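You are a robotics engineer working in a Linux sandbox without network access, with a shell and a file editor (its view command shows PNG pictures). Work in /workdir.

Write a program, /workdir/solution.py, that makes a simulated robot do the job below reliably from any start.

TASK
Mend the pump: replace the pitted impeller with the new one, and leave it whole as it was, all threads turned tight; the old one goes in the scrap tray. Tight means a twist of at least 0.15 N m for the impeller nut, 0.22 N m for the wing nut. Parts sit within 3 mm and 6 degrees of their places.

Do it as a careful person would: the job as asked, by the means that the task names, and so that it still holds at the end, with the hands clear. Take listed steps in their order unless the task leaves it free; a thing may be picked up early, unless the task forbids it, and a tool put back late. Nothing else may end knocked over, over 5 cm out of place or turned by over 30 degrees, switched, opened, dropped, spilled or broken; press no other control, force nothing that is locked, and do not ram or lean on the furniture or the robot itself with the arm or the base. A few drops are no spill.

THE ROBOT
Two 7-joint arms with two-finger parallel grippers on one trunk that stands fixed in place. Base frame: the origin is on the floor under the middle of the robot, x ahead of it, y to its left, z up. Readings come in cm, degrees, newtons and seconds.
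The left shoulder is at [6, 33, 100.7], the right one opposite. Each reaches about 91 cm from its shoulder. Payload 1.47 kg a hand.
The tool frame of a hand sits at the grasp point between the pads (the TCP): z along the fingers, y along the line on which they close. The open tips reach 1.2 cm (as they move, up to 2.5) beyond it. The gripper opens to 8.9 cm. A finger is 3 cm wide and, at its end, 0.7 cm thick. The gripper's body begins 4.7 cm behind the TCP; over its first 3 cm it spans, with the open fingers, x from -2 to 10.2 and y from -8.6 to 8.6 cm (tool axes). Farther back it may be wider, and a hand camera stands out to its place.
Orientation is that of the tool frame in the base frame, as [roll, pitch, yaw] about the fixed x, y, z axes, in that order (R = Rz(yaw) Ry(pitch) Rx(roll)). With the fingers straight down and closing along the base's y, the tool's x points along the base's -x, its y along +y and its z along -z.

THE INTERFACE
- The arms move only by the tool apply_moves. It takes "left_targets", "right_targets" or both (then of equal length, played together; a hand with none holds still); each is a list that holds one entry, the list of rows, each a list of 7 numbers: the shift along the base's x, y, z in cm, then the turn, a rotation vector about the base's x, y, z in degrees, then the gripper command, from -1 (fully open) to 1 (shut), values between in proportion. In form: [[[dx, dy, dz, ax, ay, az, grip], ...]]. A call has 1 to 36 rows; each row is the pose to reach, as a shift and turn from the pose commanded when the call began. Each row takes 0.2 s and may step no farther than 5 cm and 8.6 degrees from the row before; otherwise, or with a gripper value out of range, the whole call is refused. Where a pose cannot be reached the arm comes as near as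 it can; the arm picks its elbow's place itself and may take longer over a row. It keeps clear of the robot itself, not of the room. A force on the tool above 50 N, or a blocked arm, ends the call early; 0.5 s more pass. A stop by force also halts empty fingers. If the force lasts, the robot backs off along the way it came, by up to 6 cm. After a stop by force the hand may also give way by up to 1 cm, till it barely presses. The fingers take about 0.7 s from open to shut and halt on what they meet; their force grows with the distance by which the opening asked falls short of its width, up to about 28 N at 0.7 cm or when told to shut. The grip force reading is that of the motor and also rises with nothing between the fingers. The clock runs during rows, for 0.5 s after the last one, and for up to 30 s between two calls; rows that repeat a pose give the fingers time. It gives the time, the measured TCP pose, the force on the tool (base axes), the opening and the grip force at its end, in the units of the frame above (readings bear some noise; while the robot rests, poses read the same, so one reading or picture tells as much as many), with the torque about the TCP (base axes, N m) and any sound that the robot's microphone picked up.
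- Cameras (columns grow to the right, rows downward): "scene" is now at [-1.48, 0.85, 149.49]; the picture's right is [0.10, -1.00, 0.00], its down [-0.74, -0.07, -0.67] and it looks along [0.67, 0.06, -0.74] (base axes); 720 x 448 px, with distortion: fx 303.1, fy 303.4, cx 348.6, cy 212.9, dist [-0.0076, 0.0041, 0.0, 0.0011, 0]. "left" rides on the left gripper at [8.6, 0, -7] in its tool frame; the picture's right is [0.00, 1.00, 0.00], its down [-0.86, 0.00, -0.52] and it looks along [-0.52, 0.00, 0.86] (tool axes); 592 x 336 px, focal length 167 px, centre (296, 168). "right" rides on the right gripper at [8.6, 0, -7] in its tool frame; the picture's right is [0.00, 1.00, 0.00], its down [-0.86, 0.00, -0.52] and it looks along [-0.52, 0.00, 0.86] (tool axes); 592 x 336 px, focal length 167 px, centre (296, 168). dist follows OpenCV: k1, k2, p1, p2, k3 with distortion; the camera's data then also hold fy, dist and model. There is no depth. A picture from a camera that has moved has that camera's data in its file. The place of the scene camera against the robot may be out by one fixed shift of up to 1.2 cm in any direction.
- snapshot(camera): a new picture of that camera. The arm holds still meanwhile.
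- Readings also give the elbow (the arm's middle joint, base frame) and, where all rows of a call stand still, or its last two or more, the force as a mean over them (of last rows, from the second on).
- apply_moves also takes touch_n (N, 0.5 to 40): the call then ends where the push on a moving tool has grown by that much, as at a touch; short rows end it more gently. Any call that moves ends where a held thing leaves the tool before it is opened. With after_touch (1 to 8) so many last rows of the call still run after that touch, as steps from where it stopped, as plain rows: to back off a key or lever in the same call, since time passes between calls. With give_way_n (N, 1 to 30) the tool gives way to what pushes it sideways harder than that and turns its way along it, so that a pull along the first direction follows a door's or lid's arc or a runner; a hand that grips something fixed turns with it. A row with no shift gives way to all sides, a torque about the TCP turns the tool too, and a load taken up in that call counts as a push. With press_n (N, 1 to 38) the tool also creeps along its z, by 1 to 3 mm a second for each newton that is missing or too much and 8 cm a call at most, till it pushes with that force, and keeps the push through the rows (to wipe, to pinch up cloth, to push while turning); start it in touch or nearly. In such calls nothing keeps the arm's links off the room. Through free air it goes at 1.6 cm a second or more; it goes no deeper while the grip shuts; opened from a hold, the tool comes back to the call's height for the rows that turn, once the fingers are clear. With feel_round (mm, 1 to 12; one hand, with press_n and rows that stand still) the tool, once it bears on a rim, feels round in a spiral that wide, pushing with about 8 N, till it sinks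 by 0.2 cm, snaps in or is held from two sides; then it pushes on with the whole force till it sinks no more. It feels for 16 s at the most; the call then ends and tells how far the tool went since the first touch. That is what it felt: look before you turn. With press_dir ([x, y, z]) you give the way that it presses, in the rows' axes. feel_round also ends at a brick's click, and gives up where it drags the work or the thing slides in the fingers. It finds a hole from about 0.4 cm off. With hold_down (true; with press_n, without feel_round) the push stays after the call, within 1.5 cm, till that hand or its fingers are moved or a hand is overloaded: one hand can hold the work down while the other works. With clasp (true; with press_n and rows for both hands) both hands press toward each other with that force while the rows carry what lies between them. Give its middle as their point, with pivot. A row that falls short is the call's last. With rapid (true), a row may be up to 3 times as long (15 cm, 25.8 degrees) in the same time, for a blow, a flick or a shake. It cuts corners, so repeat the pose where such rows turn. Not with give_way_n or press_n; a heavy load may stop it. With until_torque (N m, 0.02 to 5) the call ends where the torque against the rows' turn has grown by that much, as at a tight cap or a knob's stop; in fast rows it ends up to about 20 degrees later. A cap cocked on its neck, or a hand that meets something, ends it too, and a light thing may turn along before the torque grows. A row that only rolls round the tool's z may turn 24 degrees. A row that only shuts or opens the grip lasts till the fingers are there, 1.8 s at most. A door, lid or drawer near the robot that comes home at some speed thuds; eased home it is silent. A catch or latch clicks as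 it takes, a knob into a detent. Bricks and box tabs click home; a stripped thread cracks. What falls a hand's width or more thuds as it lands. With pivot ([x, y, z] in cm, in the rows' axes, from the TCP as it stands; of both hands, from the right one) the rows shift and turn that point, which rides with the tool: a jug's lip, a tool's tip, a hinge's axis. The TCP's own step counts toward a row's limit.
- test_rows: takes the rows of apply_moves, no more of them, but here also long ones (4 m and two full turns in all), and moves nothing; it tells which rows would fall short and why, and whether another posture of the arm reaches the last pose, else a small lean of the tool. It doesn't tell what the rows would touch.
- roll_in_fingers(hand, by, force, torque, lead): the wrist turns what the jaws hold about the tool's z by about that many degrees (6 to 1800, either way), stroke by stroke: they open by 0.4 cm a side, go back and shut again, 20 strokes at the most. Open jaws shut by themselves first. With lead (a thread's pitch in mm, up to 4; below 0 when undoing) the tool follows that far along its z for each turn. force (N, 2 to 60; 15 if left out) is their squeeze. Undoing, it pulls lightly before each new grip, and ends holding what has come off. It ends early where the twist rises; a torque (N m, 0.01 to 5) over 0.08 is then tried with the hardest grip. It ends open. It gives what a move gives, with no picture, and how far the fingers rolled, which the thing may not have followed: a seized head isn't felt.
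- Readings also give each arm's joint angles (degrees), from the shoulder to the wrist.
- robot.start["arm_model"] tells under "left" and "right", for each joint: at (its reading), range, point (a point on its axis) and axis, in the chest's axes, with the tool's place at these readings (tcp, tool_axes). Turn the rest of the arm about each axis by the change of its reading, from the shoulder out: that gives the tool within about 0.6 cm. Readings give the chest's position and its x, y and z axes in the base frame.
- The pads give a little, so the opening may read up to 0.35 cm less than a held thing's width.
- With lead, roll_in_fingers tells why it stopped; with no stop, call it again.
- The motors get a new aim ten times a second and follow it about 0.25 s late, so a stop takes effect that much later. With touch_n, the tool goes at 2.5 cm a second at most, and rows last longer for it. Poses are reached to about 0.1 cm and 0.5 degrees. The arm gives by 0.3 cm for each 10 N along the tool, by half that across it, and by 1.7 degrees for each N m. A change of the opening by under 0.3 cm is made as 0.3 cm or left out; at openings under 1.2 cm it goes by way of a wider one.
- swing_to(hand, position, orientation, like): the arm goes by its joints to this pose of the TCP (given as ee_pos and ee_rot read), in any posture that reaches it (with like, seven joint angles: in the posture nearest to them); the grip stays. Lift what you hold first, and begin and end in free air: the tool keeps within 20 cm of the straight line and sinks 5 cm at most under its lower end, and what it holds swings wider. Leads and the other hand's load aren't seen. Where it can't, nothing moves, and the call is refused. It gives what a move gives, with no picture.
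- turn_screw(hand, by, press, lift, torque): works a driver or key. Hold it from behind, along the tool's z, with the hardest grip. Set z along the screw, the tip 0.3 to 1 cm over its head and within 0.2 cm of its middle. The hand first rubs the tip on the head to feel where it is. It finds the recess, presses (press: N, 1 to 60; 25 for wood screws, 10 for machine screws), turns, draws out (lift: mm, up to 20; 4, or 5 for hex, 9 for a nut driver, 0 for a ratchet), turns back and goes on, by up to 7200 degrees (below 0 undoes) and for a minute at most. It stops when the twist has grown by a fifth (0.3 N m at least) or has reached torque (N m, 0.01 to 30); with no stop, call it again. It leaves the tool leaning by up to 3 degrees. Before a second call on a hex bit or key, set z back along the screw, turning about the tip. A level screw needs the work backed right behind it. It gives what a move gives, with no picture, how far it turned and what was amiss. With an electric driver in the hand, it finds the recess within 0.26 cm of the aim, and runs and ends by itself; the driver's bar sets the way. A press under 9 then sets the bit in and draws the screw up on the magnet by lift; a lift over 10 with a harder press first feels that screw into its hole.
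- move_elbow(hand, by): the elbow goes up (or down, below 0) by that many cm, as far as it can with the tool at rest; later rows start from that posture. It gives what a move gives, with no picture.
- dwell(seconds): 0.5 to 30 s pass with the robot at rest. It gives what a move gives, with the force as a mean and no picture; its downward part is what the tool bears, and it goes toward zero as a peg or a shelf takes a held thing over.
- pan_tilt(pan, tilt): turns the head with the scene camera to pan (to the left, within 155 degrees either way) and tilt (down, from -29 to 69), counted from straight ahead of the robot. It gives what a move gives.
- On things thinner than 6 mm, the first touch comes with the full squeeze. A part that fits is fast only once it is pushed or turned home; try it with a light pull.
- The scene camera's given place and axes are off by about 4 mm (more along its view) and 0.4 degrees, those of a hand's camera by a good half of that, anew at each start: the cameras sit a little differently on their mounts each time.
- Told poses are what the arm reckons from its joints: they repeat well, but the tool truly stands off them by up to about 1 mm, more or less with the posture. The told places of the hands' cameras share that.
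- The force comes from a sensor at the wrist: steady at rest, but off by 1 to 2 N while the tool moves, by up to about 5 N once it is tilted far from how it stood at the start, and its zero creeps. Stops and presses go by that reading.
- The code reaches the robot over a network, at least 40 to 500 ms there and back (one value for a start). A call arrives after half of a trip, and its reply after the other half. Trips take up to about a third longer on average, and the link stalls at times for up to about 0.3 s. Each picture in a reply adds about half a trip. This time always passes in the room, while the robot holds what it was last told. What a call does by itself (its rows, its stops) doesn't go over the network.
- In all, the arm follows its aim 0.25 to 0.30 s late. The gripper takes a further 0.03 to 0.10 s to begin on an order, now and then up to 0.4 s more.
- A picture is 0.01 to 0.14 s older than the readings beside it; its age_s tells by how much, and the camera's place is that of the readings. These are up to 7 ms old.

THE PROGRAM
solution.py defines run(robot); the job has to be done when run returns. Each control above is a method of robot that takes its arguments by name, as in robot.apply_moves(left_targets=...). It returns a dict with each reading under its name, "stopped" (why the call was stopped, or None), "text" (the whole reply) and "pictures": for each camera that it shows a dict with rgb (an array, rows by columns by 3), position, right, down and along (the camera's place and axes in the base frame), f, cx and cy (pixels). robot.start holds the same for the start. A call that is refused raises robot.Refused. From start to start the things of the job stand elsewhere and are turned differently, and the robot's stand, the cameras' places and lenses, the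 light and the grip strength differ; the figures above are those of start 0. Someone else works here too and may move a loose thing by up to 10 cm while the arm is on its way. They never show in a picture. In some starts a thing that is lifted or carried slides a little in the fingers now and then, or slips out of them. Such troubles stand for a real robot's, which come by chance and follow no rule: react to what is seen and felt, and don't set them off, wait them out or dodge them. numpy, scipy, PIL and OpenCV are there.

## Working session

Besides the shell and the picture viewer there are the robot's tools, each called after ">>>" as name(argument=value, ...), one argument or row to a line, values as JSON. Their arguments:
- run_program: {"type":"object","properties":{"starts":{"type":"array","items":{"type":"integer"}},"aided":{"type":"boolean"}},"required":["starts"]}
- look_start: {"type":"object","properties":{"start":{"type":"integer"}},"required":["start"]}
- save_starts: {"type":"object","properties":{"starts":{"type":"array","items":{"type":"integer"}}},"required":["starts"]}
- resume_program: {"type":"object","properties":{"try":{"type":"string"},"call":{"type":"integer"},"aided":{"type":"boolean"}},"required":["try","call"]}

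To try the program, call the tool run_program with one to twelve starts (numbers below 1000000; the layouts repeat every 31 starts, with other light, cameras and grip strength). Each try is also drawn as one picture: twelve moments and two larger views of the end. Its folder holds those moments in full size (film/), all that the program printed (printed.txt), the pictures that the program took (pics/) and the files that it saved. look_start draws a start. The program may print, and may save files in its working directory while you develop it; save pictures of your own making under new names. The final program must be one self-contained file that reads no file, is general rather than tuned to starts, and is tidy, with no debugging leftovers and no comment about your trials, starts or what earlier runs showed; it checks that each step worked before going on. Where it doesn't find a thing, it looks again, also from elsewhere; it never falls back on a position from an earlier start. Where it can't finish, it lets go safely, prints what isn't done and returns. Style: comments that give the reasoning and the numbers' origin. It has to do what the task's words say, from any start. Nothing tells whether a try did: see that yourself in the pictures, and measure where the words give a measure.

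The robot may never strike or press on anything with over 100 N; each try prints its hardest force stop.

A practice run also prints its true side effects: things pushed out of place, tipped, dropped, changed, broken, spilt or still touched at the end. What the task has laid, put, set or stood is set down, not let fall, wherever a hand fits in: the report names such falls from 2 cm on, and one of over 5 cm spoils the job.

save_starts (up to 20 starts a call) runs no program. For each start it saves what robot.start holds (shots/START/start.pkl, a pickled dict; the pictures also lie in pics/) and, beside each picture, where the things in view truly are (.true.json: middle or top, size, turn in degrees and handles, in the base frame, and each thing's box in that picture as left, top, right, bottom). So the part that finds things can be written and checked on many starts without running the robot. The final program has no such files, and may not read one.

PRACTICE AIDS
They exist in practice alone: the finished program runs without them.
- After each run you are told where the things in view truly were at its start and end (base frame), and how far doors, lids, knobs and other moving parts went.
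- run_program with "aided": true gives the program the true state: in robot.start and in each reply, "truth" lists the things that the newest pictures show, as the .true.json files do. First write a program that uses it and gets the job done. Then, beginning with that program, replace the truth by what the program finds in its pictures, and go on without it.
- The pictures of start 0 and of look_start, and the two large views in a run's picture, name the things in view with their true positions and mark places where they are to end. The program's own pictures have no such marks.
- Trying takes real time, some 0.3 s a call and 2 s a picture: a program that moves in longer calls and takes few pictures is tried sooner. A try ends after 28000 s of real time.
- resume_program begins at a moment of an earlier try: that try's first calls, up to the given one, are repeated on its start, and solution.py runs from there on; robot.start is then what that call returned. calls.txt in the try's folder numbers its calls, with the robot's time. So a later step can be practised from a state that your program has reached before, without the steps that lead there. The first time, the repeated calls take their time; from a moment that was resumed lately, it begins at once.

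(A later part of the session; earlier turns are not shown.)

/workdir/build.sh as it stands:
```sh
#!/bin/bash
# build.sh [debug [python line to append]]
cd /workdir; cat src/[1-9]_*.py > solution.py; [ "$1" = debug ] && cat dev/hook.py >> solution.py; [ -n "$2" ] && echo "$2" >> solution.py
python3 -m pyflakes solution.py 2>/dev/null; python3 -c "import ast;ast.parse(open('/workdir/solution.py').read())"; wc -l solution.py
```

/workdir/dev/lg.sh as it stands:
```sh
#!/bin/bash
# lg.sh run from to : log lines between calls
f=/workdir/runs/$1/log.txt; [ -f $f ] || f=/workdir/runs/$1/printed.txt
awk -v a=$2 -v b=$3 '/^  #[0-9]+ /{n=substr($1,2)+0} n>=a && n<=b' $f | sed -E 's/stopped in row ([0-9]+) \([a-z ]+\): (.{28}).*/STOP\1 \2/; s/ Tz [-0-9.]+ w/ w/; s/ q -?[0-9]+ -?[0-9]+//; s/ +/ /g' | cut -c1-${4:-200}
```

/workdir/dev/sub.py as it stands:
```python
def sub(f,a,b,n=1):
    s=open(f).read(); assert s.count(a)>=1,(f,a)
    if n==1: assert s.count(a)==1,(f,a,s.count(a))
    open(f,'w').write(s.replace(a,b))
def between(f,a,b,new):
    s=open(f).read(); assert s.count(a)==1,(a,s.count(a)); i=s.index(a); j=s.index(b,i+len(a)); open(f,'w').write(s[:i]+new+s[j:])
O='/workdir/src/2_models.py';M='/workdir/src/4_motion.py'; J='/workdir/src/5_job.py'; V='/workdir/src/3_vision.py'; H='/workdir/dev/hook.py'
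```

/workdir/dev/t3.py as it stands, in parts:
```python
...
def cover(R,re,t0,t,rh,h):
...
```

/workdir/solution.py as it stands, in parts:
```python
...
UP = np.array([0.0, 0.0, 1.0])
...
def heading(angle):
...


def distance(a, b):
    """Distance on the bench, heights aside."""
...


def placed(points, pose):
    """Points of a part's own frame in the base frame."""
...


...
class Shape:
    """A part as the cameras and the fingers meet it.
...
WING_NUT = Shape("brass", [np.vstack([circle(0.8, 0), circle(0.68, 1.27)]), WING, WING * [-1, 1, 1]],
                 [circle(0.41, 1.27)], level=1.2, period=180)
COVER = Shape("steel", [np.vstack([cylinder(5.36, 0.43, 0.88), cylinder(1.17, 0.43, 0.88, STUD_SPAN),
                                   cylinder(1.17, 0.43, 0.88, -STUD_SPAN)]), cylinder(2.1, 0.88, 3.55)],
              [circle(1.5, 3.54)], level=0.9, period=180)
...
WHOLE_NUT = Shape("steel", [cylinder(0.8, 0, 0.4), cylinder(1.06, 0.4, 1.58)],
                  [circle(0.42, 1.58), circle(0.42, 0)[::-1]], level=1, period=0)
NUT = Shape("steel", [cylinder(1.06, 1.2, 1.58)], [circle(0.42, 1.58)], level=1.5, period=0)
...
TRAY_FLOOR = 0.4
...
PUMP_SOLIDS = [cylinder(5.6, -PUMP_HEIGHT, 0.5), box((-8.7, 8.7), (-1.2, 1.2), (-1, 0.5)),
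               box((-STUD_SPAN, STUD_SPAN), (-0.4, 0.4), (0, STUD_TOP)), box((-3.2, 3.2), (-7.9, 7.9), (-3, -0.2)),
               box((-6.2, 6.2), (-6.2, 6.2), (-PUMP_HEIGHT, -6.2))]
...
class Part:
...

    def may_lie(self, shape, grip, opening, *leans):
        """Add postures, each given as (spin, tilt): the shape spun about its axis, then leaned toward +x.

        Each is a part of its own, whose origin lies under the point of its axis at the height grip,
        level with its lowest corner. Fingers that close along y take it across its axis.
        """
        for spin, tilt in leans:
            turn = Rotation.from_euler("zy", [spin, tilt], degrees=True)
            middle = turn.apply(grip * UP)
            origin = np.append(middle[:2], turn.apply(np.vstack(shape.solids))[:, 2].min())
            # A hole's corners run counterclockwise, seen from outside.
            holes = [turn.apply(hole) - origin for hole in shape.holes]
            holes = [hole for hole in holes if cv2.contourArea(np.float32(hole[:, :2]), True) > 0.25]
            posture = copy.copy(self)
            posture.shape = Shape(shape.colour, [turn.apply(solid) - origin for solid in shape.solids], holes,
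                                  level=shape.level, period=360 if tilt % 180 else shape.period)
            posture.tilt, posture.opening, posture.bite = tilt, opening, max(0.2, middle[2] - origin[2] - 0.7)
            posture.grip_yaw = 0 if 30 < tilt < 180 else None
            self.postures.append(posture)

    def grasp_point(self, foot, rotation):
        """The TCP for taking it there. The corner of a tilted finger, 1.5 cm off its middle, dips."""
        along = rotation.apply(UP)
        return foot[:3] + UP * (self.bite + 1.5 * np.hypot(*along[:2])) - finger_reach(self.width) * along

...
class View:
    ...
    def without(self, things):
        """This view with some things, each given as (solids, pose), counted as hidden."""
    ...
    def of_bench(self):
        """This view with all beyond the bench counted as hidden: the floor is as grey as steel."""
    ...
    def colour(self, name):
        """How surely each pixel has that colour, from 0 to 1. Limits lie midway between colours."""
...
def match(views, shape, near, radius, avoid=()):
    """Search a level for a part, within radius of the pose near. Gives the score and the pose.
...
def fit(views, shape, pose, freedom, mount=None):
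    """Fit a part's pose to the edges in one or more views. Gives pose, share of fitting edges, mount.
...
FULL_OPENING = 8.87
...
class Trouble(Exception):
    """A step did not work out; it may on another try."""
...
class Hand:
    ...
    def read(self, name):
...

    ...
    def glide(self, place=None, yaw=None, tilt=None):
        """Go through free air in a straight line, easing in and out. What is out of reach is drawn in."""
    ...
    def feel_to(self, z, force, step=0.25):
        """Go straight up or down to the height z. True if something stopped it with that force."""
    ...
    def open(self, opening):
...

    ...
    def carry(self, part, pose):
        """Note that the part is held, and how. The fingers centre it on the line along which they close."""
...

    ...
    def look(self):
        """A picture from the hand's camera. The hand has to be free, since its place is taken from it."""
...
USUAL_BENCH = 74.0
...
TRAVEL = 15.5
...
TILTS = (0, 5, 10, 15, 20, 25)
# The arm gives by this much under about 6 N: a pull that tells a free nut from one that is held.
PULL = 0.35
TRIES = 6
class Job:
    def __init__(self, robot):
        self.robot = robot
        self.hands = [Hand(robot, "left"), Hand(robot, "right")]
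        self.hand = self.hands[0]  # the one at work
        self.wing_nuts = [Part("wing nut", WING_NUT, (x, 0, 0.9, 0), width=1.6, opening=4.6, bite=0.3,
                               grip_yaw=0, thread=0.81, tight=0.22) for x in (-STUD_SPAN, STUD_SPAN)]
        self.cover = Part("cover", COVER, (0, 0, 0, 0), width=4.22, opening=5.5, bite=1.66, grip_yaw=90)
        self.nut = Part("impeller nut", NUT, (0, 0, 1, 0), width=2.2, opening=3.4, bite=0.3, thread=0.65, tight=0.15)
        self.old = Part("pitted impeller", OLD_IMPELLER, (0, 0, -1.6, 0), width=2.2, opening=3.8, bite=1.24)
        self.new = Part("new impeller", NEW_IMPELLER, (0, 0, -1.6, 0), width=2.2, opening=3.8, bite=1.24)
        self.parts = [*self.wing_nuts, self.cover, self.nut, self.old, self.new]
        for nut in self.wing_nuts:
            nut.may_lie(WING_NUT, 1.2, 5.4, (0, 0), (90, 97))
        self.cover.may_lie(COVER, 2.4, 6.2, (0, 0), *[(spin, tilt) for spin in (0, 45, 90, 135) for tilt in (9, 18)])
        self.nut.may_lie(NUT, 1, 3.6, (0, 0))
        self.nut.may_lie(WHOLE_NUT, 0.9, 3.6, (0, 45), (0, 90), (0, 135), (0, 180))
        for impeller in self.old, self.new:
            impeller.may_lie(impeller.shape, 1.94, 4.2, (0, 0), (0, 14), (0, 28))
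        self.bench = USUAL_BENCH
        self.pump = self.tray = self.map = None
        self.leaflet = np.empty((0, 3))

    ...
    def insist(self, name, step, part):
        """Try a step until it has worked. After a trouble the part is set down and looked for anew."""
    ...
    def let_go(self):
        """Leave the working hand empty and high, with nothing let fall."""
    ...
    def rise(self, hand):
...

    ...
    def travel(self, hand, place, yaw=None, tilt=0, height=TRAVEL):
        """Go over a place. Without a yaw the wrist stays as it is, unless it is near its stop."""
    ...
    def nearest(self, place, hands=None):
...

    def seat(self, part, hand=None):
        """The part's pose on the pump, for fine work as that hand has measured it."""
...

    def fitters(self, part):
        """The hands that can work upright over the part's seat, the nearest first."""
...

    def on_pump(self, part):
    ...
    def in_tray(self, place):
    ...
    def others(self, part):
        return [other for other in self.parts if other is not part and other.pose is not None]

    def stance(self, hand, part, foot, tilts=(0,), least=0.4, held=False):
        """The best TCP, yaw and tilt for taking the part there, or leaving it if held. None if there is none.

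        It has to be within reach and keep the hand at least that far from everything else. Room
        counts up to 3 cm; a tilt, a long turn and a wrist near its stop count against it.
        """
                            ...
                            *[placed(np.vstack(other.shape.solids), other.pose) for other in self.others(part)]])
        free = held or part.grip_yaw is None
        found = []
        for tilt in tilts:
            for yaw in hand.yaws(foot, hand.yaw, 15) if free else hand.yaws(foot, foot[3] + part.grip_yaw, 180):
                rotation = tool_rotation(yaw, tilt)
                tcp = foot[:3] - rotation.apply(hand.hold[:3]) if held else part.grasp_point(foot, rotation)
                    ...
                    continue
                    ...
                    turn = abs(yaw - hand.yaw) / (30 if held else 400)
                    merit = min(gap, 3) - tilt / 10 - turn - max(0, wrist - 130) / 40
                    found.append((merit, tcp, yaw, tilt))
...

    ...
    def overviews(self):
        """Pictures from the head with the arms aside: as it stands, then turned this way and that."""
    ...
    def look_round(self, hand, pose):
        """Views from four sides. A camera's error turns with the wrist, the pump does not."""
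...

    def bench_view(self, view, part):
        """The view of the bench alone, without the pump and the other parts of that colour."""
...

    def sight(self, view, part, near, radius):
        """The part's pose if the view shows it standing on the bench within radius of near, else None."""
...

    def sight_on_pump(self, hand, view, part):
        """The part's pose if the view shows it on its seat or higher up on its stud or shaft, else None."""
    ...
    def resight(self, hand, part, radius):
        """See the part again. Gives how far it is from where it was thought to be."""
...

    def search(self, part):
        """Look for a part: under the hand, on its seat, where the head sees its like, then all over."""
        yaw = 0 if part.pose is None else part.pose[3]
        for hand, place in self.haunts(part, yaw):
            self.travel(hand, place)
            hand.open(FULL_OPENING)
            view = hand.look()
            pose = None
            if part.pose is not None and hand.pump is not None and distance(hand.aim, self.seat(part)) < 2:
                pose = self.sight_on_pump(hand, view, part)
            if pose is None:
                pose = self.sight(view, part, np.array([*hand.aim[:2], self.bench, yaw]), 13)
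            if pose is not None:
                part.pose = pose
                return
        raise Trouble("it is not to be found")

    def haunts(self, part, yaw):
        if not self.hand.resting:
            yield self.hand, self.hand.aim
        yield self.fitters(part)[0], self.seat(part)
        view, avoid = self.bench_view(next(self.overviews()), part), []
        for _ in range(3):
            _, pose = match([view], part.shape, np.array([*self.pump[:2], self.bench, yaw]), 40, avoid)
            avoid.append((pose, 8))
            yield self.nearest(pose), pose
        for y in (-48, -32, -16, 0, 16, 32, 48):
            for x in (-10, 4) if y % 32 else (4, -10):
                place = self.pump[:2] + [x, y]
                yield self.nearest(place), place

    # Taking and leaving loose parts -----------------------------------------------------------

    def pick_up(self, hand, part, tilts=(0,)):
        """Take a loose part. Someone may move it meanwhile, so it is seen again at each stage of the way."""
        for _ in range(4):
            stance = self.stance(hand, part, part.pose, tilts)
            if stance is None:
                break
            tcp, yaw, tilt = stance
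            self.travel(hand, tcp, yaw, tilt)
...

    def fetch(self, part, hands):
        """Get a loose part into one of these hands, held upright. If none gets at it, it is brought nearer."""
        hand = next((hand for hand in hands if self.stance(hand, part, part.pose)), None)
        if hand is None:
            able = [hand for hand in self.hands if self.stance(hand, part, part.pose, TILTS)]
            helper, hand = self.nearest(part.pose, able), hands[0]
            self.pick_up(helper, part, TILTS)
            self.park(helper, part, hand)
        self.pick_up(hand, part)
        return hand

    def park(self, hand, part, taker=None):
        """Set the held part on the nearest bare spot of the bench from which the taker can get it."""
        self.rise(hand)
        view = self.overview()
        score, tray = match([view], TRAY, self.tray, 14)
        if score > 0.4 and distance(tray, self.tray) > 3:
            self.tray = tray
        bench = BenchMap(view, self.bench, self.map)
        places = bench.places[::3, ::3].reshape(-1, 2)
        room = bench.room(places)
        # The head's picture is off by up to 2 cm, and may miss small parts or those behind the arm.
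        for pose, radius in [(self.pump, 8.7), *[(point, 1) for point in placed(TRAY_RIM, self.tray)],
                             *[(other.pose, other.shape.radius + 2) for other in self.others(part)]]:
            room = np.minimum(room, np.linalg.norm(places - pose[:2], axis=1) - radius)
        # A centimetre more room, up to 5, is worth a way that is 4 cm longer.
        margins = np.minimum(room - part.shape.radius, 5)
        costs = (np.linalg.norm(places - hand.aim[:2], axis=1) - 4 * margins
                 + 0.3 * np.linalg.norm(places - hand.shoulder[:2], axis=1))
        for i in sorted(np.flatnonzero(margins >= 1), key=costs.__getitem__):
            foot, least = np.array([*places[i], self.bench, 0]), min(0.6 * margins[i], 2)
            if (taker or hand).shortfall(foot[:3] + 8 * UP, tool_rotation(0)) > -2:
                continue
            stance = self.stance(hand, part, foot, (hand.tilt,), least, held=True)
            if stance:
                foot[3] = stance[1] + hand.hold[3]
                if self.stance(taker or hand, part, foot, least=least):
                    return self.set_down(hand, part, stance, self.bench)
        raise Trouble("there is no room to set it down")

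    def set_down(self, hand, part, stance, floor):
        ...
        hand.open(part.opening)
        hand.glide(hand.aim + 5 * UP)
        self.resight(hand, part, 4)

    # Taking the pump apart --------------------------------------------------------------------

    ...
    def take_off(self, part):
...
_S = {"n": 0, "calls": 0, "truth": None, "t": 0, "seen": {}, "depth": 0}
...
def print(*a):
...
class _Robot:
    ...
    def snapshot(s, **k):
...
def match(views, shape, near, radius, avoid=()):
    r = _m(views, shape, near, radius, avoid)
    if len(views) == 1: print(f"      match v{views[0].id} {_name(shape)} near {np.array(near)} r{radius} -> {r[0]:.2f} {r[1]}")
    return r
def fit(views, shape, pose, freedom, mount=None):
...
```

View /workdir/m.png

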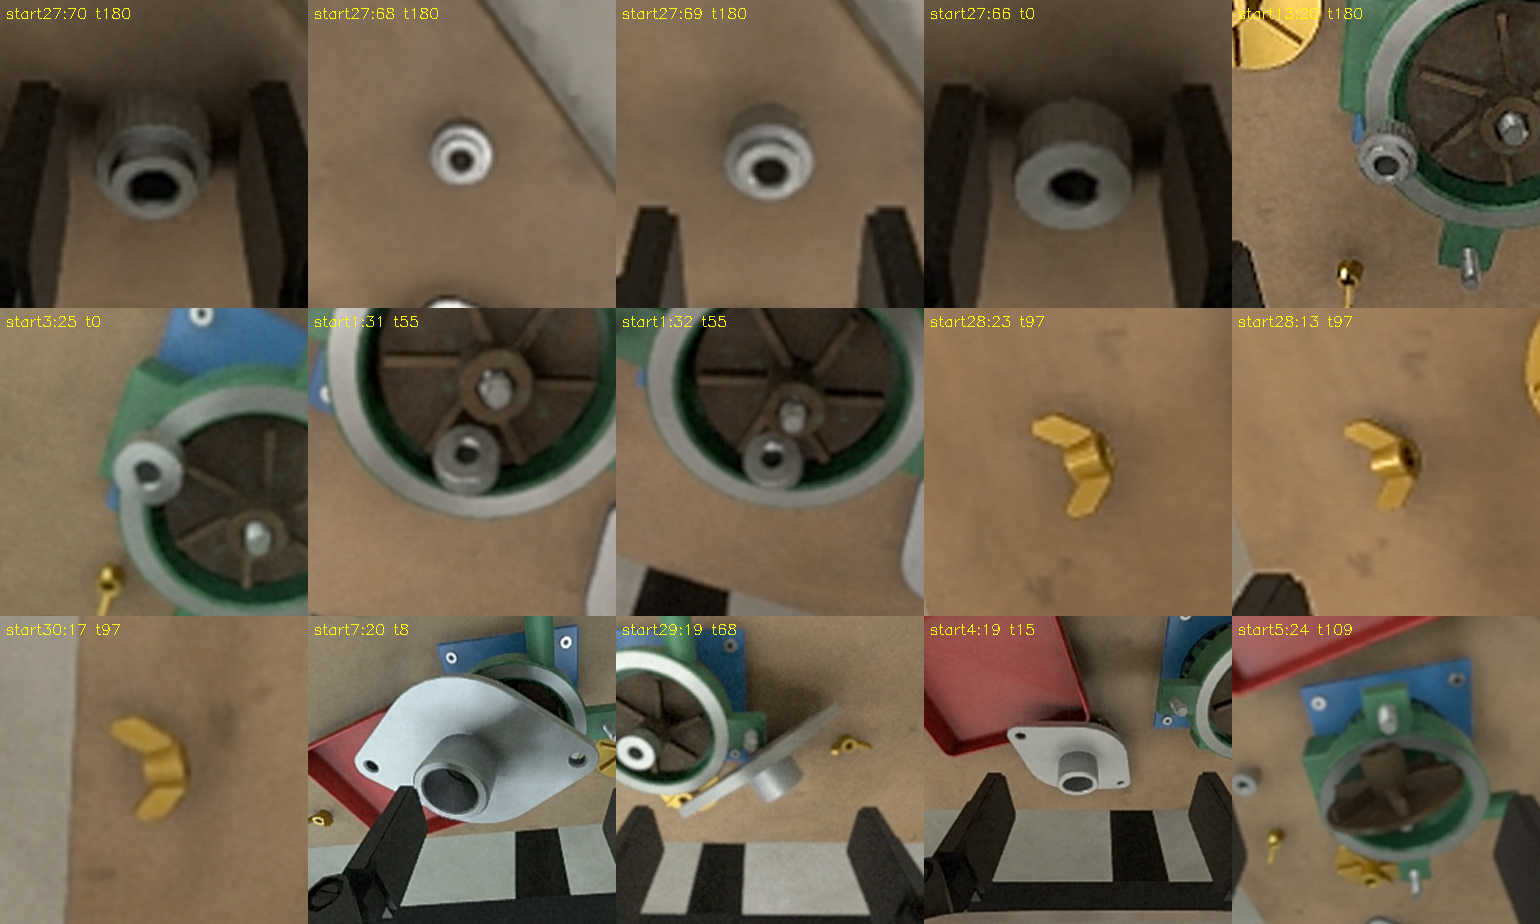

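```bash
cd /workdir; cat > /tmp/ed1.py <<'E'
exec(open('/workdir/dev/sub.py').read())
# ---- models
between(O,'    def may_lie(','    def grasp_point(','''    def may_lie(self, shape, grip, opening, *leans):
        """Add postures, each given as (spin, tilt): the shape spun about its axis, then leaned toward +x.

        Each is a part of its own, whose origin lies under the point of its axis at the height grip,
        level with its lowest corner. One that lies on its side is taken with its top toward the camera.
        """
        for spin, tilt in leans:
            turn = Rotation.from_euler("zy", [spin, tilt], degrees=True)
            middle = turn.apply(grip * UP)
            origin = np.append(middle[:2], turn.apply(np.vstack(shape.solids))[:, 2].min())
            # A hole's corners run counterclockwise, seen from outside.
            holes = [turn.apply(hole) - origin for hole in shape.holes]
            holes = [hole for hole in holes if cv2.contourArea(np.float32(hole[:, :2]), True) > 0.25]
            posture = copy.copy(self)
            posture.shape = Shape(shape.colour, [turn.apply(solid) - origin for solid in shape.solids], holes,
                                  level=shape.level, period=360 if tilt % 180 else shape.period)
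            # Any grip will do that is wider than the thinnest way to hold a part.
            posture.width, posture.opening, posture.bite = 1.3, opening, max(0, middle[2] - origin[2] - 0.7)
            posture.tilt, posture.grip_yaw = tilt, 180 if 45 < tilt < 180 else None
            self.postures.append(posture)

''')
# ---- job
between(J,'        for nut in self.wing_nuts:\n            nut.may_lie','        self.bench = USUAL_BENCH','''        for nut in self.wing_nuts:
            nut.may_lie(WING_NUT, 1.5, 5.2, (0, 0), (90, 97))
        self.cover.may_lie(COVER, 2.4, 6.2, (0, 0), *[(spin, tilt) for spin in (0, 45, 90, 135) for tilt in (9, 18)])
        self.nut.may_lie(NUT, 1, 3.6, (0, 0))
        self.nut.may_lie(WHOLE_NUT, 1.4, 3.6, (0, 57), (0, 90), (0, 180))
        for impeller in self.old, self.new:
            impeller.may_lie(impeller.shape, 1.94, 4.2, (0, 0), (0, 14), (0, 28))
''')
sub(J,'if other is not part and other.pose is not None]','if other is not part.upright and other.pose is not None]')
sub(J,'''        free = held or part.grip_yaw is None
        found = []
        for tilt in tilts:
            for yaw in hand.yaws(foot, hand.yaw, 15) if free else hand.yaws(foot, foot[3] + part.grip_yaw, 180):
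''','''        if foot[2] > self.bench + 3:
            # For a part that lies on the pump, only what stands out over its top counts.
            points, least = points[points[:, 2] > self.pump[2] + 1], 0
        if held or part.grip_yaw is None:
            yaws = hand.yaws(foot, hand.yaw, 15)
        else:
            yaws = hand.yaws(foot, foot[3] + part.grip_yaw, 360 if part.tilt else 180)
        found = []
        for tilt in tilts:
            for yaw in yaws:
''')
sub(J,'merit = min(gap, 3) - tilt / 10','merit = min(gap, 3) - abs(tilt) / 10')
between(J,'    def bench_view(','    def sight(self','''    def lookalikes(self, part):
        return [(other.shape.solids, other.pose) for other in self.others(part)
                if other.shape.colour == part.shape.colour]

    def bench_view(self, view, part):
        """The view of the bench alone, without the pump and the other parts of that colour."""
        return view.of_bench().without([(PUMP_SOLIDS, self.pump), *self.lookalikes(part)])

''')
between(J,'    def search(self, part):','    # Taking and leaving loose parts','''    def search(self, part):
        """Find a part again. If it has fallen over or lies on something, stand it on the bench."""
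        for _ in range(4):
            found = self.find(part)
            part.pose = found.pose
            misplaced = part.pose[2] > self.bench + 0.7 or (self.in_tray(part.pose) and part is not self.old)
            if found is part or not (found.tilt or misplaced):
                return
            self.rescue(found)
        raise Trouble("it does not come to stand")

    def find(self, part):
        """Gives the part itself if it is on its stud or shaft, else the posture in which it lies."""
        for hand, place in self.haunts(part):
            if part.pose is not None and hand.pump is not None and distance(place, self.seat(part)) < 2:
                self.travel(hand, place)
                hand.open(FULL_OPENING)
                pose = self.sight_on_pump(hand, hand.look(), part)
                if pose is not None:
                    part.pose = pose
                    return part
            found = self.examine(hand, part, place, 13)
            if found and distance(found.pose, place) > 4:
                found = self.examine(self.nearest(found.pose), part, found.pose, 3)
            if found:
                return found
        raise Trouble("it is not to be found")

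    def haunts(self, part):
        """Where to look: under the hand, on the pump, where the head sees the part's like, then all over."""
        if not self.hand.resting:
            yield self.hand, self.hand.aim
        yield self.fitters(part)[0], self.seat(part)
        view, avoid = self.bench_view(next(self.overviews()), part), []
        for _ in range(3):
            _, pose = match([view], part.shape, np.array([*self.pump[:2], self.bench, 0]), 40, avoid)
            avoid.append((pose, 8))
            yield self.nearest(pose), pose
        for y in (-48, -32, -16, 0, 16, 32, 48):
            for x in (-10, 4) if y % 32 else (4, -10):
                place = self.pump[:2] + [x, y]
                yield self.nearest(place), place

    def examine(self, hand, part, place, radius):
        """The posture in which views from all round show the part within radius of a place, or None."""
        views = self.look_round(hand, place)
        levels = [(self.bench, [self.bench_view(view, part) for view in views])]
        if distance(place, self.pump) < radius + 9:
            views = [view.without(self.lookalikes(part)) for view in views]
            levels += [(self.pump[2] + up, views) for up in (-1, 0.5, 2)]
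        found, best = None, 0.9
        for z, views in levels:
            for posture in part.postures:
                score, pose = match(views, posture.shape, np.array([*place[:2], z, 0]), radius)
                if score > 0.3:
                    pose, quality, _ = fit(views, posture.shape, pose, [0.5, 0.5, 0.5, 10 * bool(posture.shape.period)])
                    if score + quality > best:
                        found, best = copy.copy(posture), score + quality
                        found.pose = pose
        if found and found.pose[2] < self.bench + 0.7:
            found.pose[2] = self.bench + TRAY_FLOOR * self.in_tray(found.pose)
        return found

''')
between(J,'    def fetch(self, part, hands):','    def park(','''    def fetch(self, part, hands):
        """Get a loose part into one of these hands, held upright. If none gets at it, it is brought nearer."""
        if not any(self.stance(hand, part, part.pose, TILTS) for hand in self.hands):
            hemmed_in = copy.copy(part.postures[0])
            hemmed_in.pose = part.pose
            self.rescue(hemmed_in)
            self.search(part)
        hand = next((hand for hand in hands if self.stance(hand, part, part.pose)), None)
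        if hand is None:
            able = [hand for hand in self.hands if self.stance(hand, part, part.pose, TILTS)]
            helper, hand = self.nearest(part.pose, able), hands[0]
            self.pick_up(helper, part, TILTS)
            self.park(helper, part, hand)
        self.pick_up(hand, part)
        return hand

    def rescue(self, part):
        """Take a part in whatever posture it lies, and leave it in the open, turned toward upright."""
        offset = part.pose[:3] - self.pump[:3]
        if part.upright is self.nut and distance(part.pose, self.pump) < 3.6 and offset[2] < -0.3:
            # In the housing the fingers fit only astride a radius, between hub and wall and over the vanes.
            angle = np.degrees(np.arctan2(offset[1], offset[0]))
            part.pose = np.array([*(self.pump[:2] + 2.15 * heading(angle)), self.pump[2] - 1.4, angle])
            part.opening, part.bite, part.grip_yaw, part.tilt = 2.9, 0.8, 0, 0
        for hand in sorted(self.hands, key=lambda hand: distance(hand.shoulder, part.pose)):
            stance = self.stance(hand, part, part.pose, (-20, -10, 0, 10, 20), least=0.2)
            if stance:
                break
        else:
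            if part.grip_yaw is None:
                raise Trouble("the hand finds no way to it")
            part.grip_yaw, part.tilt = None, 0
            return self.rescue(part)
        tcp, yaw, tilt = stance
        self.travel(hand, tcp, yaw, tilt, height=max(TRAVEL, tcp[2] - self.bench + 4.5))
        hand.open(part.opening)
        hand.glide(tcp + 4.5 * UP)
        hand.feel_to(tcp[2], 5)
        hand.carry(part, part.pose)
        hand.play([[0, 0, 0, 0, 0, 0, 1]])
        if hand.feel_to(hand.aim[2] + 4, 15, step=0.45):
            hand.part = None
            raise Trouble("it sticks")
        if part.tilt > 45:
            # Tilting the hand brings the foot down, at the fingers' edge. The part rocks the rest of the way.
            tilt, hand.hold[0] = min(tilt + part.tilt, STEEPEST), -1.5
        self.park(hand, part, tilt=tilt)

''')
sub(J,'def park(self, hand, part, taker=None):','def park(self, hand, part, taker=None, tilt=None):')
sub(J,'stance = self.stance(hand, part, foot, (hand.tilt,), least, held=True)','stance = self.stance(hand, part, foot, (hand.tilt if tilt is None else tilt,), least, held=True)')
sub(J,'if self.stance(taker or hand, part, foot, least=least):','if part is not part.upright or self.stance(taker or hand, part, foot, least=least):')
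sub(J,'''        hand.glide(hand.aim + 5 * UP)
        self.resight(hand, part, 4)
''','''        hand.glide(hand.aim + 5 * UP)
        if part is part.upright:
            self.resight(hand, part, 4)
''')
sub(J,'''# The arm gives by this much''','''# Any flatter than this, and the wrist would meet the bench before the fingertips.
STEEPEST = 68
# The arm gives by this much''')
# hook
sub(H,'''    if len(views) == 1: print(f"      match v{views[0].id}''','''    if len(views) == 1 or r[0] > 0.3: print(f"      match v{views[0].id}''')
E
python3 /tmp/ed1.py
cat > dev/scen.py <<'E'

# ---- scenario harness: lay parts in awkward ways and let the program get them back ----
def _where(job, name):
    r = job.robot.r.snapshot(camera="scene"); _S["calls"] += 1
    r2 = job.robot.r.snapshot(camera=job.hand.side); _S["calls"] += 1
    return sorted({(tuple(x["centre"][:2]), x["foot_top_z"][0], x["yaw"], x["tilt"]) for x in r["truth"] + r2["truth"] if x["name"].endswith(name)})
def _scenario(job, part, kind):
    hand = job.fetch(part, job.fitters(part)); P = job.pump; rng = _rng
    if kind in ("tip", "tip2"):
        p = copy.copy(part.postures[0]); hand.part = p; hand.hold[0] = -1.5
        job.park(hand, p, tilt=STEEPEST)
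    else:
        a = rng.uniform(0, 360); h = None
        if kind == "near": r = rng.uniform(8, 11.5); h = job.bench + 9.4; a = rng.choice([90, 270]) + rng.choice([-1, 1]) * rng.uniform(25, 70)
        if kind == "housing": r = rng.uniform(1.8, 3.4)
        if kind == "rim": r = rng.uniform(4.3, 5.2)
        if kind == "top": r = rng.uniform(3, 5.5)
        if kind == "off": r = rng.uniform(1, 4)
        xy = P[:2] + r * heading(a)
        if kind == "tray": xy = placed(np.array([rng.uniform(-6, 6), rng.uniform(-4.5, 4.5), 0]), job.tray)[:2]
        job.travel(hand, xy)
        if kind in ("housing", "rim", "top", "off"): hand.feel_to(hand.aim[2] - SINK, 3)
        hand.open(part.opening)
    job.rise(hand)
    print("SCEN", part.name, kind, "pump", P[:2], "->", _where(job, part.name))
def run(robot):
    global _rng; _rng = np.random.default_rng(int(abs(sum(robot.start["left_ee_pos"]) * 1000)) + SEED)
    job = _S["job"] = Job(_Robot(robot))
    def play(part, kinds):
        for kind in kinds:
            try: _scenario(job, part, kind)
            except Exception: print("SETUP FAILED", _tb.format_exc()[-300:]); job.let_go(); return
            for attempt in range(TRIES):
                try:
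                    job.let_go(); job.search(part)
                    if job.on_pump(part): job.take_off(part)
                    hand = job.fetch(part, job.fitters(part)); job.park(hand, part)
                    print("  RESULT", part.name, kind, "ok", attempt, _where(job, part.name)); print("OK", part.name, kind, attempt); break
                except (Trouble, robot.Refused) as e: print("Trouble", part.name, kind, e)
            else: print("FAILED", part.name, kind, _where(job, part.name)); job.let_go(); return
    try:
        job.insist("survey", job.survey, None)
        for nut in job.wing_nuts: job.insist("off", job.take_off, nut); play(nut, PLAN.get("wing", []))
        if set(PLAN) - {"wing"}:
            job.insist("off", job.take_off, job.cover); job.insist("shaft", job.read_shaft, None); job.insist("off", job.take_off, job.nut)
            play(job.nut, PLAN.get("nut", [])); play(job.cover, PLAN.get("cover", []))
        if "new" in PLAN:
            job.insist("scrap", job.scrap, job.old); play(job.new, PLAN["new"])
        job.insist("away", job.withdraw, None)
    except Exception: print("CRASH", _tb.format_exc())
    print("END t", _S["t"])
SEED = 0; SINK = 2.0; TRIES = 2
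_h = Job.haunts
def _haunts(self, part):
    for i, x in enumerate(_h(self, part)):
        if i < 4: yield x
Job.haunts = _haunts
E
cat > scen.sh <<'E'
#!/bin/bash
cd /workdir; ./build.sh debug; cat dev/scen.py >> solution.py; echo "$1" >> solution.py
E
chmod +x scen.sh; ./scen.sh 'PLAN={"wing":["tip","near"],"nut":["tip","housing","rim"]}'
```

```text
1547 solution.py
```

>>> run_program(
  starts=[5,10,13],
  aided=true,
)

```text
start 5: the program ran to its end; ended at 1489 s after 644 calls; force stops 0; side effects: none; picture: runs/025_start5/film.png
truly, at the start (base frame, cm): new impeller middle [63.4, -24.2, 75.3], turned 162.0 degrees; pump cover middle [68.0, -10.0, 83.2], turned -90.0 degrees; wing nut middle [68.0, -3.2, 83.4], turned -90.0 degrees; wing nut middle [68.0, -16.8, 83.4], turned -90.0 degrees; scrap tray top [64.2, 5.0, 74.4], turned 12.0 degrees; scrap tray middle [64.2, 5.0, 75.5], turned 12.0 degrees
truly, at the end (base frame, cm): new impeller middle [63.4, -24.2, 75.3], turned 162.0 degrees; pump cover middle [74.6, -39.5, 75.8], turned -105.0 degrees; impeller nut middle [54.7, -14.7, 75.1], turned 53.0 degrees; wing nut middle [54.9, -32.1, 75.1], turned 23.0 degrees; wing nut middle [58.8, -6.1, 75.1], turned -15.0 degrees; pitted impeller middle [68.0, -10.0, 81.1], turned -90.0 degrees; scrap tray top [64.3, 5.0, 74.4], turned 16.0 degrees
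[#80] SCEN wing nut tip pump [ 68.01 -10.  ] -> [((55.9, -19.1), 74.0, -33.0, 0), ((68.0, -3.2), 82.3, -90.0, 0)]
[#130] OK wing nut tip 0
[#145] SCEN wing nut near pump [ 68.01 -10.  ] -> [((58.3, -5.1), 74.0, -13.0, 0), ((68.0, -3.2), 82.3, -90.0, 0)]
[#160] Trouble wing nut near it slipped out of the fingers
[#176] Trouble wing nut near it slipped out of the fingers
[#178] FAILED wing nut near [((58.6, -6.2), 74.0, -10.0, 1), ((68.0, -3.2), 82.3, -90.0, 0)]
[#240] SCEN wing nut tip pump [ 68.01 -10.  ] -> [((53.9, -12.8), 74.0, 70.0, 0), ((58.8, -6.1), 74.0, -15.0, 0)]
[#290] OK wing nut tip 0
[#305] SCEN wing nut near pump [ 68.01 -10.  ] -> [((58.8, -6.1), 74.0, -15.0, 0), ((70.6, -4.8), 82.3, 63.0, 0)]
[#375] OK wing nut near 0
[#447] SCEN impeller nut tip pump [ 68.01 -10.  ] -> [((54.4, -17.1), 73.6, -113.0, 90)]
[#541] Trouble impeller nut tip it does not come to stand
[#639] Trouble impeller nut tip it does not come to stand
[#641] FAILED impeller nut tip [((54.7, -14.7), 73.6, 53.0, 90)]
[#644] END t 1489.2

start 10: the program ran to its end; ended at 1489 s after 699 calls; force stops 0; side effects: none; picture: runs/025_start10/film.png
truly, at the start (base frame, cm): new impeller middle [68.6, -24.9, 75.3], turned -157.0 degrees; pump cover middle [68.0, 10.0, 83.2], turned -90.0 degrees; wing nut middle [68.0, 16.8, 83.4], turned -90.0 degrees; wing nut middle [68.0, 3.2, 83.4], turned -90.0 degrees; scrap tray top [62.7, 24.8, 74.4], turned -12.0 degrees; scrap tray middle [62.7, 24.8, 75.5], turned -12.0 degrees
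truly, at the end (base frame, cm): new impeller middle [68.6, -24.9, 75.3], turned -157.0 degrees; pump cover middle [58.2, -10.9, 75.8], turned -90.0 degrees; impeller nut middle [53.5, 9.0, 75.1], turned 134.0 degrees; wing nut middle [66.3, 1.4, 75.1], turned -5.0 degrees; wing nut middle [63.0, 20.3, 75.5], turned 58.0 degrees; pitted impeller middle [68.0, 10.0, 81.1], turned -91.0 degrees; scrap tray top [62.7, 24.8, 74.4], turned -12.0 degrees; scrap tray middle [62.7, 24.8, 75.5], turned -12.0 degrees
[#81] SCEN wing nut tip pump [67.93  9.96] -> [((61.3, -5.6), 74.0, -23.0, 0), ((68.0, 16.8), 82.3, -90.0, 0)]
[#133] Trouble wing nut tip it slipped out of the fingers
[#165] OK wing nut tip 1
[#180] SCEN wing nut near pump [67.93  9.96] -> [((63.0, 20.3), 74.4, 58.0, 0), ((68.0, 16.8), 82.3, -90.0, 0)]
[#190] Trouble wing nut near the hand finds no way to it
[#198] Trouble wing nut near the hand finds no way to it
[#200] FAILED wing nut near [((63.0, 20.3), 74.4, 58.0, 0), ((68.0, 16.8), 82.3, -90.0, 0)]
[#260] SCEN wing nut tip pump [67.93  9.96] -> [((56.6, -1.1), 74.0, -28.0, 0), ((63.0, 20.3), 74.4, 58.0, 0)]
[#314] OK wing nut tip 0
[#329] SCEN wing nut near pump [67.93  9.96] -> [((63.0, 20.3), 74.4, 58.0, 0), ((71.3, 6.1), 82.3, 46.0, 0)]
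[#347] Trouble wing nut near it slipped out of the fingers
[#357] Trouble wing nut near the hand finds no way to it
[#359] FAILED wing nut near [((63.0, 20.3), 74.4, 58.0, 0), ((66.3, 1.4), 74.0, -5.0, 0)]
[#404] Trouble in the step 'off': it slipped out of the fingers.
[#514] SCEN impeller nut tip pump [67.93  9.96] -> [((52.9, 13.0), 73.7, -96.0, 90)]
[#575] OK impeller nut tip 0
[#592] SCEN impeller nut housing pump [67.93  9.96] -> [((66.0, 11.6), 79.7, -31.0, 114)]
[#614] Trouble impeller nut housing it slipped out of the fingers
[#687] Trouble impeller nut housing the arm fell short
[#689] FAILED impeller nut housing [((53.4, 11.2), 74.2, 153.0, 112), ((53.4, 11.2), 74.3, 153.0, 112)]
[#699] END t 1489.1

start 13: the program ran to its end; ended at 1172 s after 520 calls; force stops 0; side effects: none; picture: runs/025_start13/film.png
truly, at the start (base frame, cm): new impeller middle [56.0, -9.2, 75.3], turned 10.0 degrees; pump cover middle [68.0, -10.0, 83.2], turned -90.0 degrees; impeller nut middle [68.0, -10.0, 83.2], turned -90.0 degrees; wing nut middle [68.0, -3.2, 83.4], turned -90.0 degrees; wing nut middle [68.0, -16.8, 83.4], turned -90.0 degrees; scrap tray top [70.1, 18.6, 74.4], turned -84.0 degrees
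truly, at the end (base frame, cm): new impeller middle [56.0, -9.2, 75.3], turned 10.0 degrees; pump cover middle [61.0, -44.0, 75.8], turned -90.0 degrees; impeller nut middle [51.5, -18.4, 74.8], turned 68.0 degrees; wing nut middle [68.5, -29.0, 75.1], turned -117.0 degrees; wing nut middle [56.5, 4.1, 75.1], turned 70.0 degrees; pitted impeller middle [68.0, -10.0, 81.1], turned -90.0 degrees; scrap tray top [70.1, 18.6, 74.4], turned -84.0 degrees
[#79] SCEN wing nut tip pump [ 68.03 -10.05] -> [((63.8, -26.0), 74.0, -9.0, 0), ((68.0, -3.2), 82.3, -90.0, 0)]
[#128] OK wing nut tip 0
[#143] SCEN wing nut near pump [ 68.03 -10.05] -> [((59.1, -3.6), 74.0, 69.0, 0), ((68.0, -3.2), 82.3, -90.0, 0)]
[#197] OK wing nut near 0
[#257] SCEN wing nut tip pump [ 68.03 -10.05] -> [((56.1, -21.6), 74.0, -10.0, 0), ((56.5, 4.1), 74.0, 70.0, 0)]
[#288] OK wing nut tip 0
[#303] SCEN wing nut near pump [ 68.03 -10.05] -> [((56.5, 4.1), 74.0, 70.0, 0), ((80.5, -27.5), 73.4, 39.0, 97)]
[#410] OK wing nut near 0
[#482] SCEN impeller nut tip pump [ 68.03 -10.05] -> [((57.5, -21.3), 73.9, -88.0, 90)]
[#513] Trouble impeller nut tip the arm fell short
[#516] Trouble impeller nut tip the arm fell short
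[#518] FAILED impeller nut tip [((51.5, -18.4), 74.0, 68.0, 0)]
[#520] END t 1172.0
```

```bash
cd /workdir; dev/lg.sh 025_start5 74 100 170 | grep -v "^ match"; echo ....; dev/lg.sh 025_start5 145 162 170
```

```text
 #74 182 park>set_down r n4 [ 0. 0. -8.57 -0. ] -> [53.28, -17.45, 80.99] [-179.9, -67.9, -33.2] F[0.0, -0.7, -0.6] w 1.61 g 27.5 
 T wing nut [54.5, -18.3] foot 78.1 yaw -34.0 tilt 68
 #75 187 park>set_down r n21 [ 0. 0. -5.1 0. ] {'touch_n': 2.5} -> [53.31, -17.49, 76.36] [-179.9, -67.9, -33.2] F[0.2, -0.6, -0.3] w 1.61 g 27.5 STOP21 the force on the 
 T wing nut [54.6, -18.3] foot 73.5 yaw -33.0 tilt 66
 #76 188 park>set_down r n1 [0. 0. 0. 0.] -> [53.22, -17.47, 76.35] [-179.9, -67.9, -33.2] F[0.2, -0.5, -0.2] w 5.25 g 0.1 
 T wing nut [55.9, -19.1] foot 74.0 yaw -33.0 tilt 0
 #77 190 park>set_down r n2 [ 0. 0. 5. -0.] -> [53.25, -17.45, 81.39] [-179.9, -67.9, -33.2] F[0.1, -0.3, -0.3] w 5.25 g 0.0 
 #78 191 rise r n4 [0. 0. 8.22 0. ] -> [53.21, -17.5, 89.65] [-179.9, -67.9, -33.2] F[0.1, -0.8, -0.2] w 5.25 g 0.0 
SCEN wing nut tip pump [ 68.01 -10. ] -> [((55.9, -19.1), 74.0, -33.0, 0), ((68.0, -3.2), 82.3, -90.0, 0)]
 #81 193 let_go r n1 [0. 0. 0. 0.] -> [53.23, -17.5, 89.62] [-179.9, -67.9, -33.2] F[0.0, -0.7, -0.3] w 5.25 g 0.0 
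 #82 195 search>find>examine>look_round r n1 [0. 0. 0. 0.] -> [53.23, -17.5, 89.62] [-179.9, -67.9, -33.2] F[0.0, -0.6, -0.3] w 8.86 g 0.1 
 #83 200 search>find>examine>look_round>travel r n21 [ 0. 0. 0.5 -72.77] -> [53.24, -17.46, 90.17] [179.8, -0.1, -116.8] F[-0.4, -0.1, 0.0] w 8.86 g 0.1 
 #84 VIEW 14 search>find>examine>look_round
 #85 205 search>find>examine>look_round>travel r n18 [ 0.02 0.03 -0.07 90. ] -> [53.33, -17.4, 90.06] [179.9, 0.1, -26.8] F[-0.1, -0.3, 0.1] w 8.86 g 0.0 
 #86 VIEW 15 search>find>examine>look_round
 #87 210 search>find>examine>look_round>travel r n18 [-0.01 0.01 0.03 90. ] -> [53.3, -17.39, 90.07] [179.8, 0.1, 63.0] F[-0.4, -0.1, 0.1] w 8.86 g 0.0 
 #88 VIEW 16 search>find>examine>look_round
 #89 214 search>find>examine>look_round>travel r n18 [ 0.02 0.01 -0.01 90. ] -> [53.31, -17.38, 90.09] [179.8, 0.2, 153.3] F[-0.4, -0.2, -0.1] w 8.86 g 0.0 
 #90 VIEW 17 search>find>examine>look_round
 fit v14 wing nut/0 from [ 55.84 -19.19 74.07 -30. ] -> [ 55.88 -19.18 74.05 -33.16] q 0.80 
 fit v14 wing nut/97 from [ 55.52 -19.84 74.07 -105. ] -> [ 55.53 -19.95 74.13 -100.04] q 0.39 
 #91 225 fetch>pick_up>travel r n18 [ 1.03 -0.71 -0.26 -93.05] -> [54.31, -18.13, 89.78] [179.9, -7.3, 60.0] F[-0.2, -0.1, 0.1] w 8.86 g 0.1 
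 #92 230 fetch>pick_up>travel r n18 [ 1.03 -0.71 -0.26 -93.05] -> [55.32, -18.81, 89.59] [-179.9, -14.8, -32.9] F[-0.2, -0.6, -0.2] w 8.86 g 0.0 
 #93 231 fetch>pick_up r n1 [0. 0. 0. 0.] -> [55.31, -18.83, 89.58] [-179.9, -14.8, -33.2] F[-0.2, -0.3, -0.2] w 4.55 g 0.1 
 #94 VIEW 18 fetch>pick_up>resight
 fit v18 WING_NUT from [ 55.82 -19.12 74.07 -33.16] -> [ 55.8 -19.1 74.07 -33.06] q 0.87 
 #95 234 fetch>pick_up r n4 [-0.09 0.07 -7.9 0.1 ] -> [55.28, -18.73, 81.66] [180.0, -14.8, -33.1] F[-0.4, -0.2, 0.1] w 4.55 g 0.2 
 #96 VIEW 19 fetch>pick_up>resight
 fit v19 WING_NUT from [ 55.8 -19.16 74.07 -33.06] -> [ 55.83 -19.17 74.07 -33.08] q 0.91 
 #97 235 fetch>pick_up r n1 [ 0.01 -0.09 -0. -0.02] -> [55.24, -18.82, 81.67] [-179.9, -14.8, -33.2] F[-0.5, -0.1, -0.1] w 4.55 g 0.1 
 #98 238 fetch>pick_up r n10 [ 0. 0. -4.5 0. ] {'touch_n': 6} -> [55.25, -18.87, 77.14] [-179.9, -14.8, -33.2] F[-0.3, -0.3, 0.0] w 4.55 g 0.1 
 #99 VIEW 20 fetch>pick_up>resight
 fit v20 WING_NUT from [ 55.83 -19.17 74.07 -33.08] -> [ 55.85 -19.19 74.07 -32.44] q 0.97 
 #100 240 fetch>pick_up r n1 [0.02 0.02 0.01 0.64] -> [55.24, -18.85, 77.15] [-179.9, -14.8, -32.7] F[-0.2, -0.5, -0.4] w 4.55 g 0.1 
....
 #146 311 let_go r n1 [0. 0. 0. 0.] -> [58.11, -6.01, 89.6] [179.8, 0.1, 167.6] F[-0.1, -0.1, -0.2] w 4.65 g 0.0 
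 #147 312 search>find>examine>look_round r n1 [0. 0. 0. 0.] -> [58.11, -6.01, 89.61] [179.8, 0.1, 167.6] F[-0.2, 0.0, -0.3] w 8.86 g 0.1 
 #148 313 search>find>examine>look_round>travel r n1 [ 0. 0. 0.5 -5. ] -> [58.07, -6.02, 90.15] [179.8, 0.1, 162.4] F[0.0, -0.4, -0.3] w 8.86 g 0.0 
 #149 VIEW 31 search>find>examine>look_round
 #150 318 search>find>examine>look_round>travel r n18 [ -0. -0.02 -0.07 -90. ] -> [58.17, -6.08, 90.1] [-180.0, -0.2, 72.3] F[-0.1, -0.3, -0.3] w 8.86 g 0.0 
 #151 VIEW 32 search>find>examine>look_round
 #152 323 search>find>examine>look_round>travel r n18 [ -0.07 0.01 -0. -90. ] -> [58.08, -6.02, 90.06] [-179.8, -0.1, -17.7] F[-0.2, -0.3, -0.2] w 8.86 g 0.1 
 T pitted impeller [68.0, -10.0] foot 79.8 yaw -90.0 tilt 0
 #153 VIEW 33 search>find>examine>look_round
 #154 328 search>find>examine>look_round>travel r n18 [ 0.01 -0.05 0.05 -90. ] -> [58.07, -6.12, 90.09] [-179.8, 0.2, -107.7] F[0.0, -0.1, -0.3] w 8.86 g 0.0 
 #155 VIEW 34 search>find>examine>look_round
 match v31 wing nut/0 near [58.11 -6.05 74.07 0. ] r13 -> 0.81 [ 58.36 -5.15 74.07 -15. ]
 fit v31 wing nut/0 from [ 58.36 -5.15 74.07 -15. ] -> [ 58.34 -5.12 74.2 -12.65] q 0.84 
 match v31 wing nut/97 near [58.11 -6.05 74.07 0. ] r13 -> 0.57 [ 58.11 -5.88 74.07 -135. ]
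 fit v31 wing nut/97 from [ 58.11 -5.88 74.07 -135. ] -> [ 58.13 -6. 74.29 -136.65] q 0.43 
 match v31 wing nut/0 near [58.11 -6.05 80.47 0. ] r13 -> 0.38 [ 68.43 -3.04 80.47 -90. ]
 fit v31 wing nut/0 from [ 68.43 -3.04 80.47 -90. ] -> [ 68.43 -3.04 80.47 -90. ] q 0.00 
 match v31 wing nut/97 near [58.11 -6.05 80.47 0. ] r13 -> 0.31 [69. -3.2 80.47 15. ]
 fit v31 wing nut/97 from [69. -3.2 80.47 15. ] -> [69. -3.2 80.47 15. ] q 0.00 
 match v31 wing nut/97 near [58.11 -6.05 81.97 0. ] r13 -> 0.32 [67.94 -3.53 81.97 0. ]
 fit v31 wing nut/97 from [67.94 -3.53 81.97 0. ] -> [67.94 -3.53 81.97 0. ] q 0.00 
 #156 340 fetch>rescue>travel r n24 [ -0.57 0.8 -0.51 118.57] -> [57.55, -5.27, 89.64] [179.8, -19.9, 12.4] F[0.0, 0.0, -0.3] w 8.86 g 0.0 
 #157 341 fetch>rescue r n1 [0. 0. 0. 0.] -> [57.54, -5.26, 89.62] [179.8, -19.9, 12.4] F[-0.1, -0.2, -0.2] w 5.25 g 0.1 
 #158 342 fetch>rescue r n3 [ 0. 0. -7.38 0. ] -> [57.57, -5.31, 82.14] [179.8, -19.8, 12.3] F[-0.2, -0.1, -0.5] w 5.25 g 0.0 
 #159 346 fetch>rescue r n18 [ 0. 0. -4.5 0. ] {'touch_n': 5} -> [57.58, -5.25, 79.12] [-179.9, -20.1, 12.3] F[-0.3, -0.7, 1.4] w 5.25 g 0.1 STOP16 the force on the tool 
 T scrap tray [64.3, 5.1] foot 74.0 yaw 12.0 tilt 0
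 #160 348 fetch>rescue r n1 [0. 0. 0. 0.] -> [57.48, -5.19, 79.21] [179.8, -20.1, 12.6] F[-0.8, 0.5, 2.6] w 0.0 g 20.8 
 T wing nut [58.4, -5.9] foot 74.0 yaw -14.0 tilt 0
 T scrap tray [64.0, 3.8] foot 74.0 yaw 19.0 tilt 0
Trouble wing nut near it slipped out of the fingers
 #161 349 let_go r n1 [0. 0. 0. 0.] -> [57.53, -5.3, 79.23] [179.8, -20.2, 12.6] F[-0.1, -0.7, 2.9] w 3.39 g 0.1 
 T scrap tray [64.2, 5.0] foot 74.0 yaw 15.0 tilt 0
 #162 351 let_go>rise r n5 [ 0. 0. 10.46 0. ] -> [57.44, -5.32, 89.57] [179.8, -20.2, 12.6] F[0.1, 0.0, 0.0] w 3.39 g 0.1 
```

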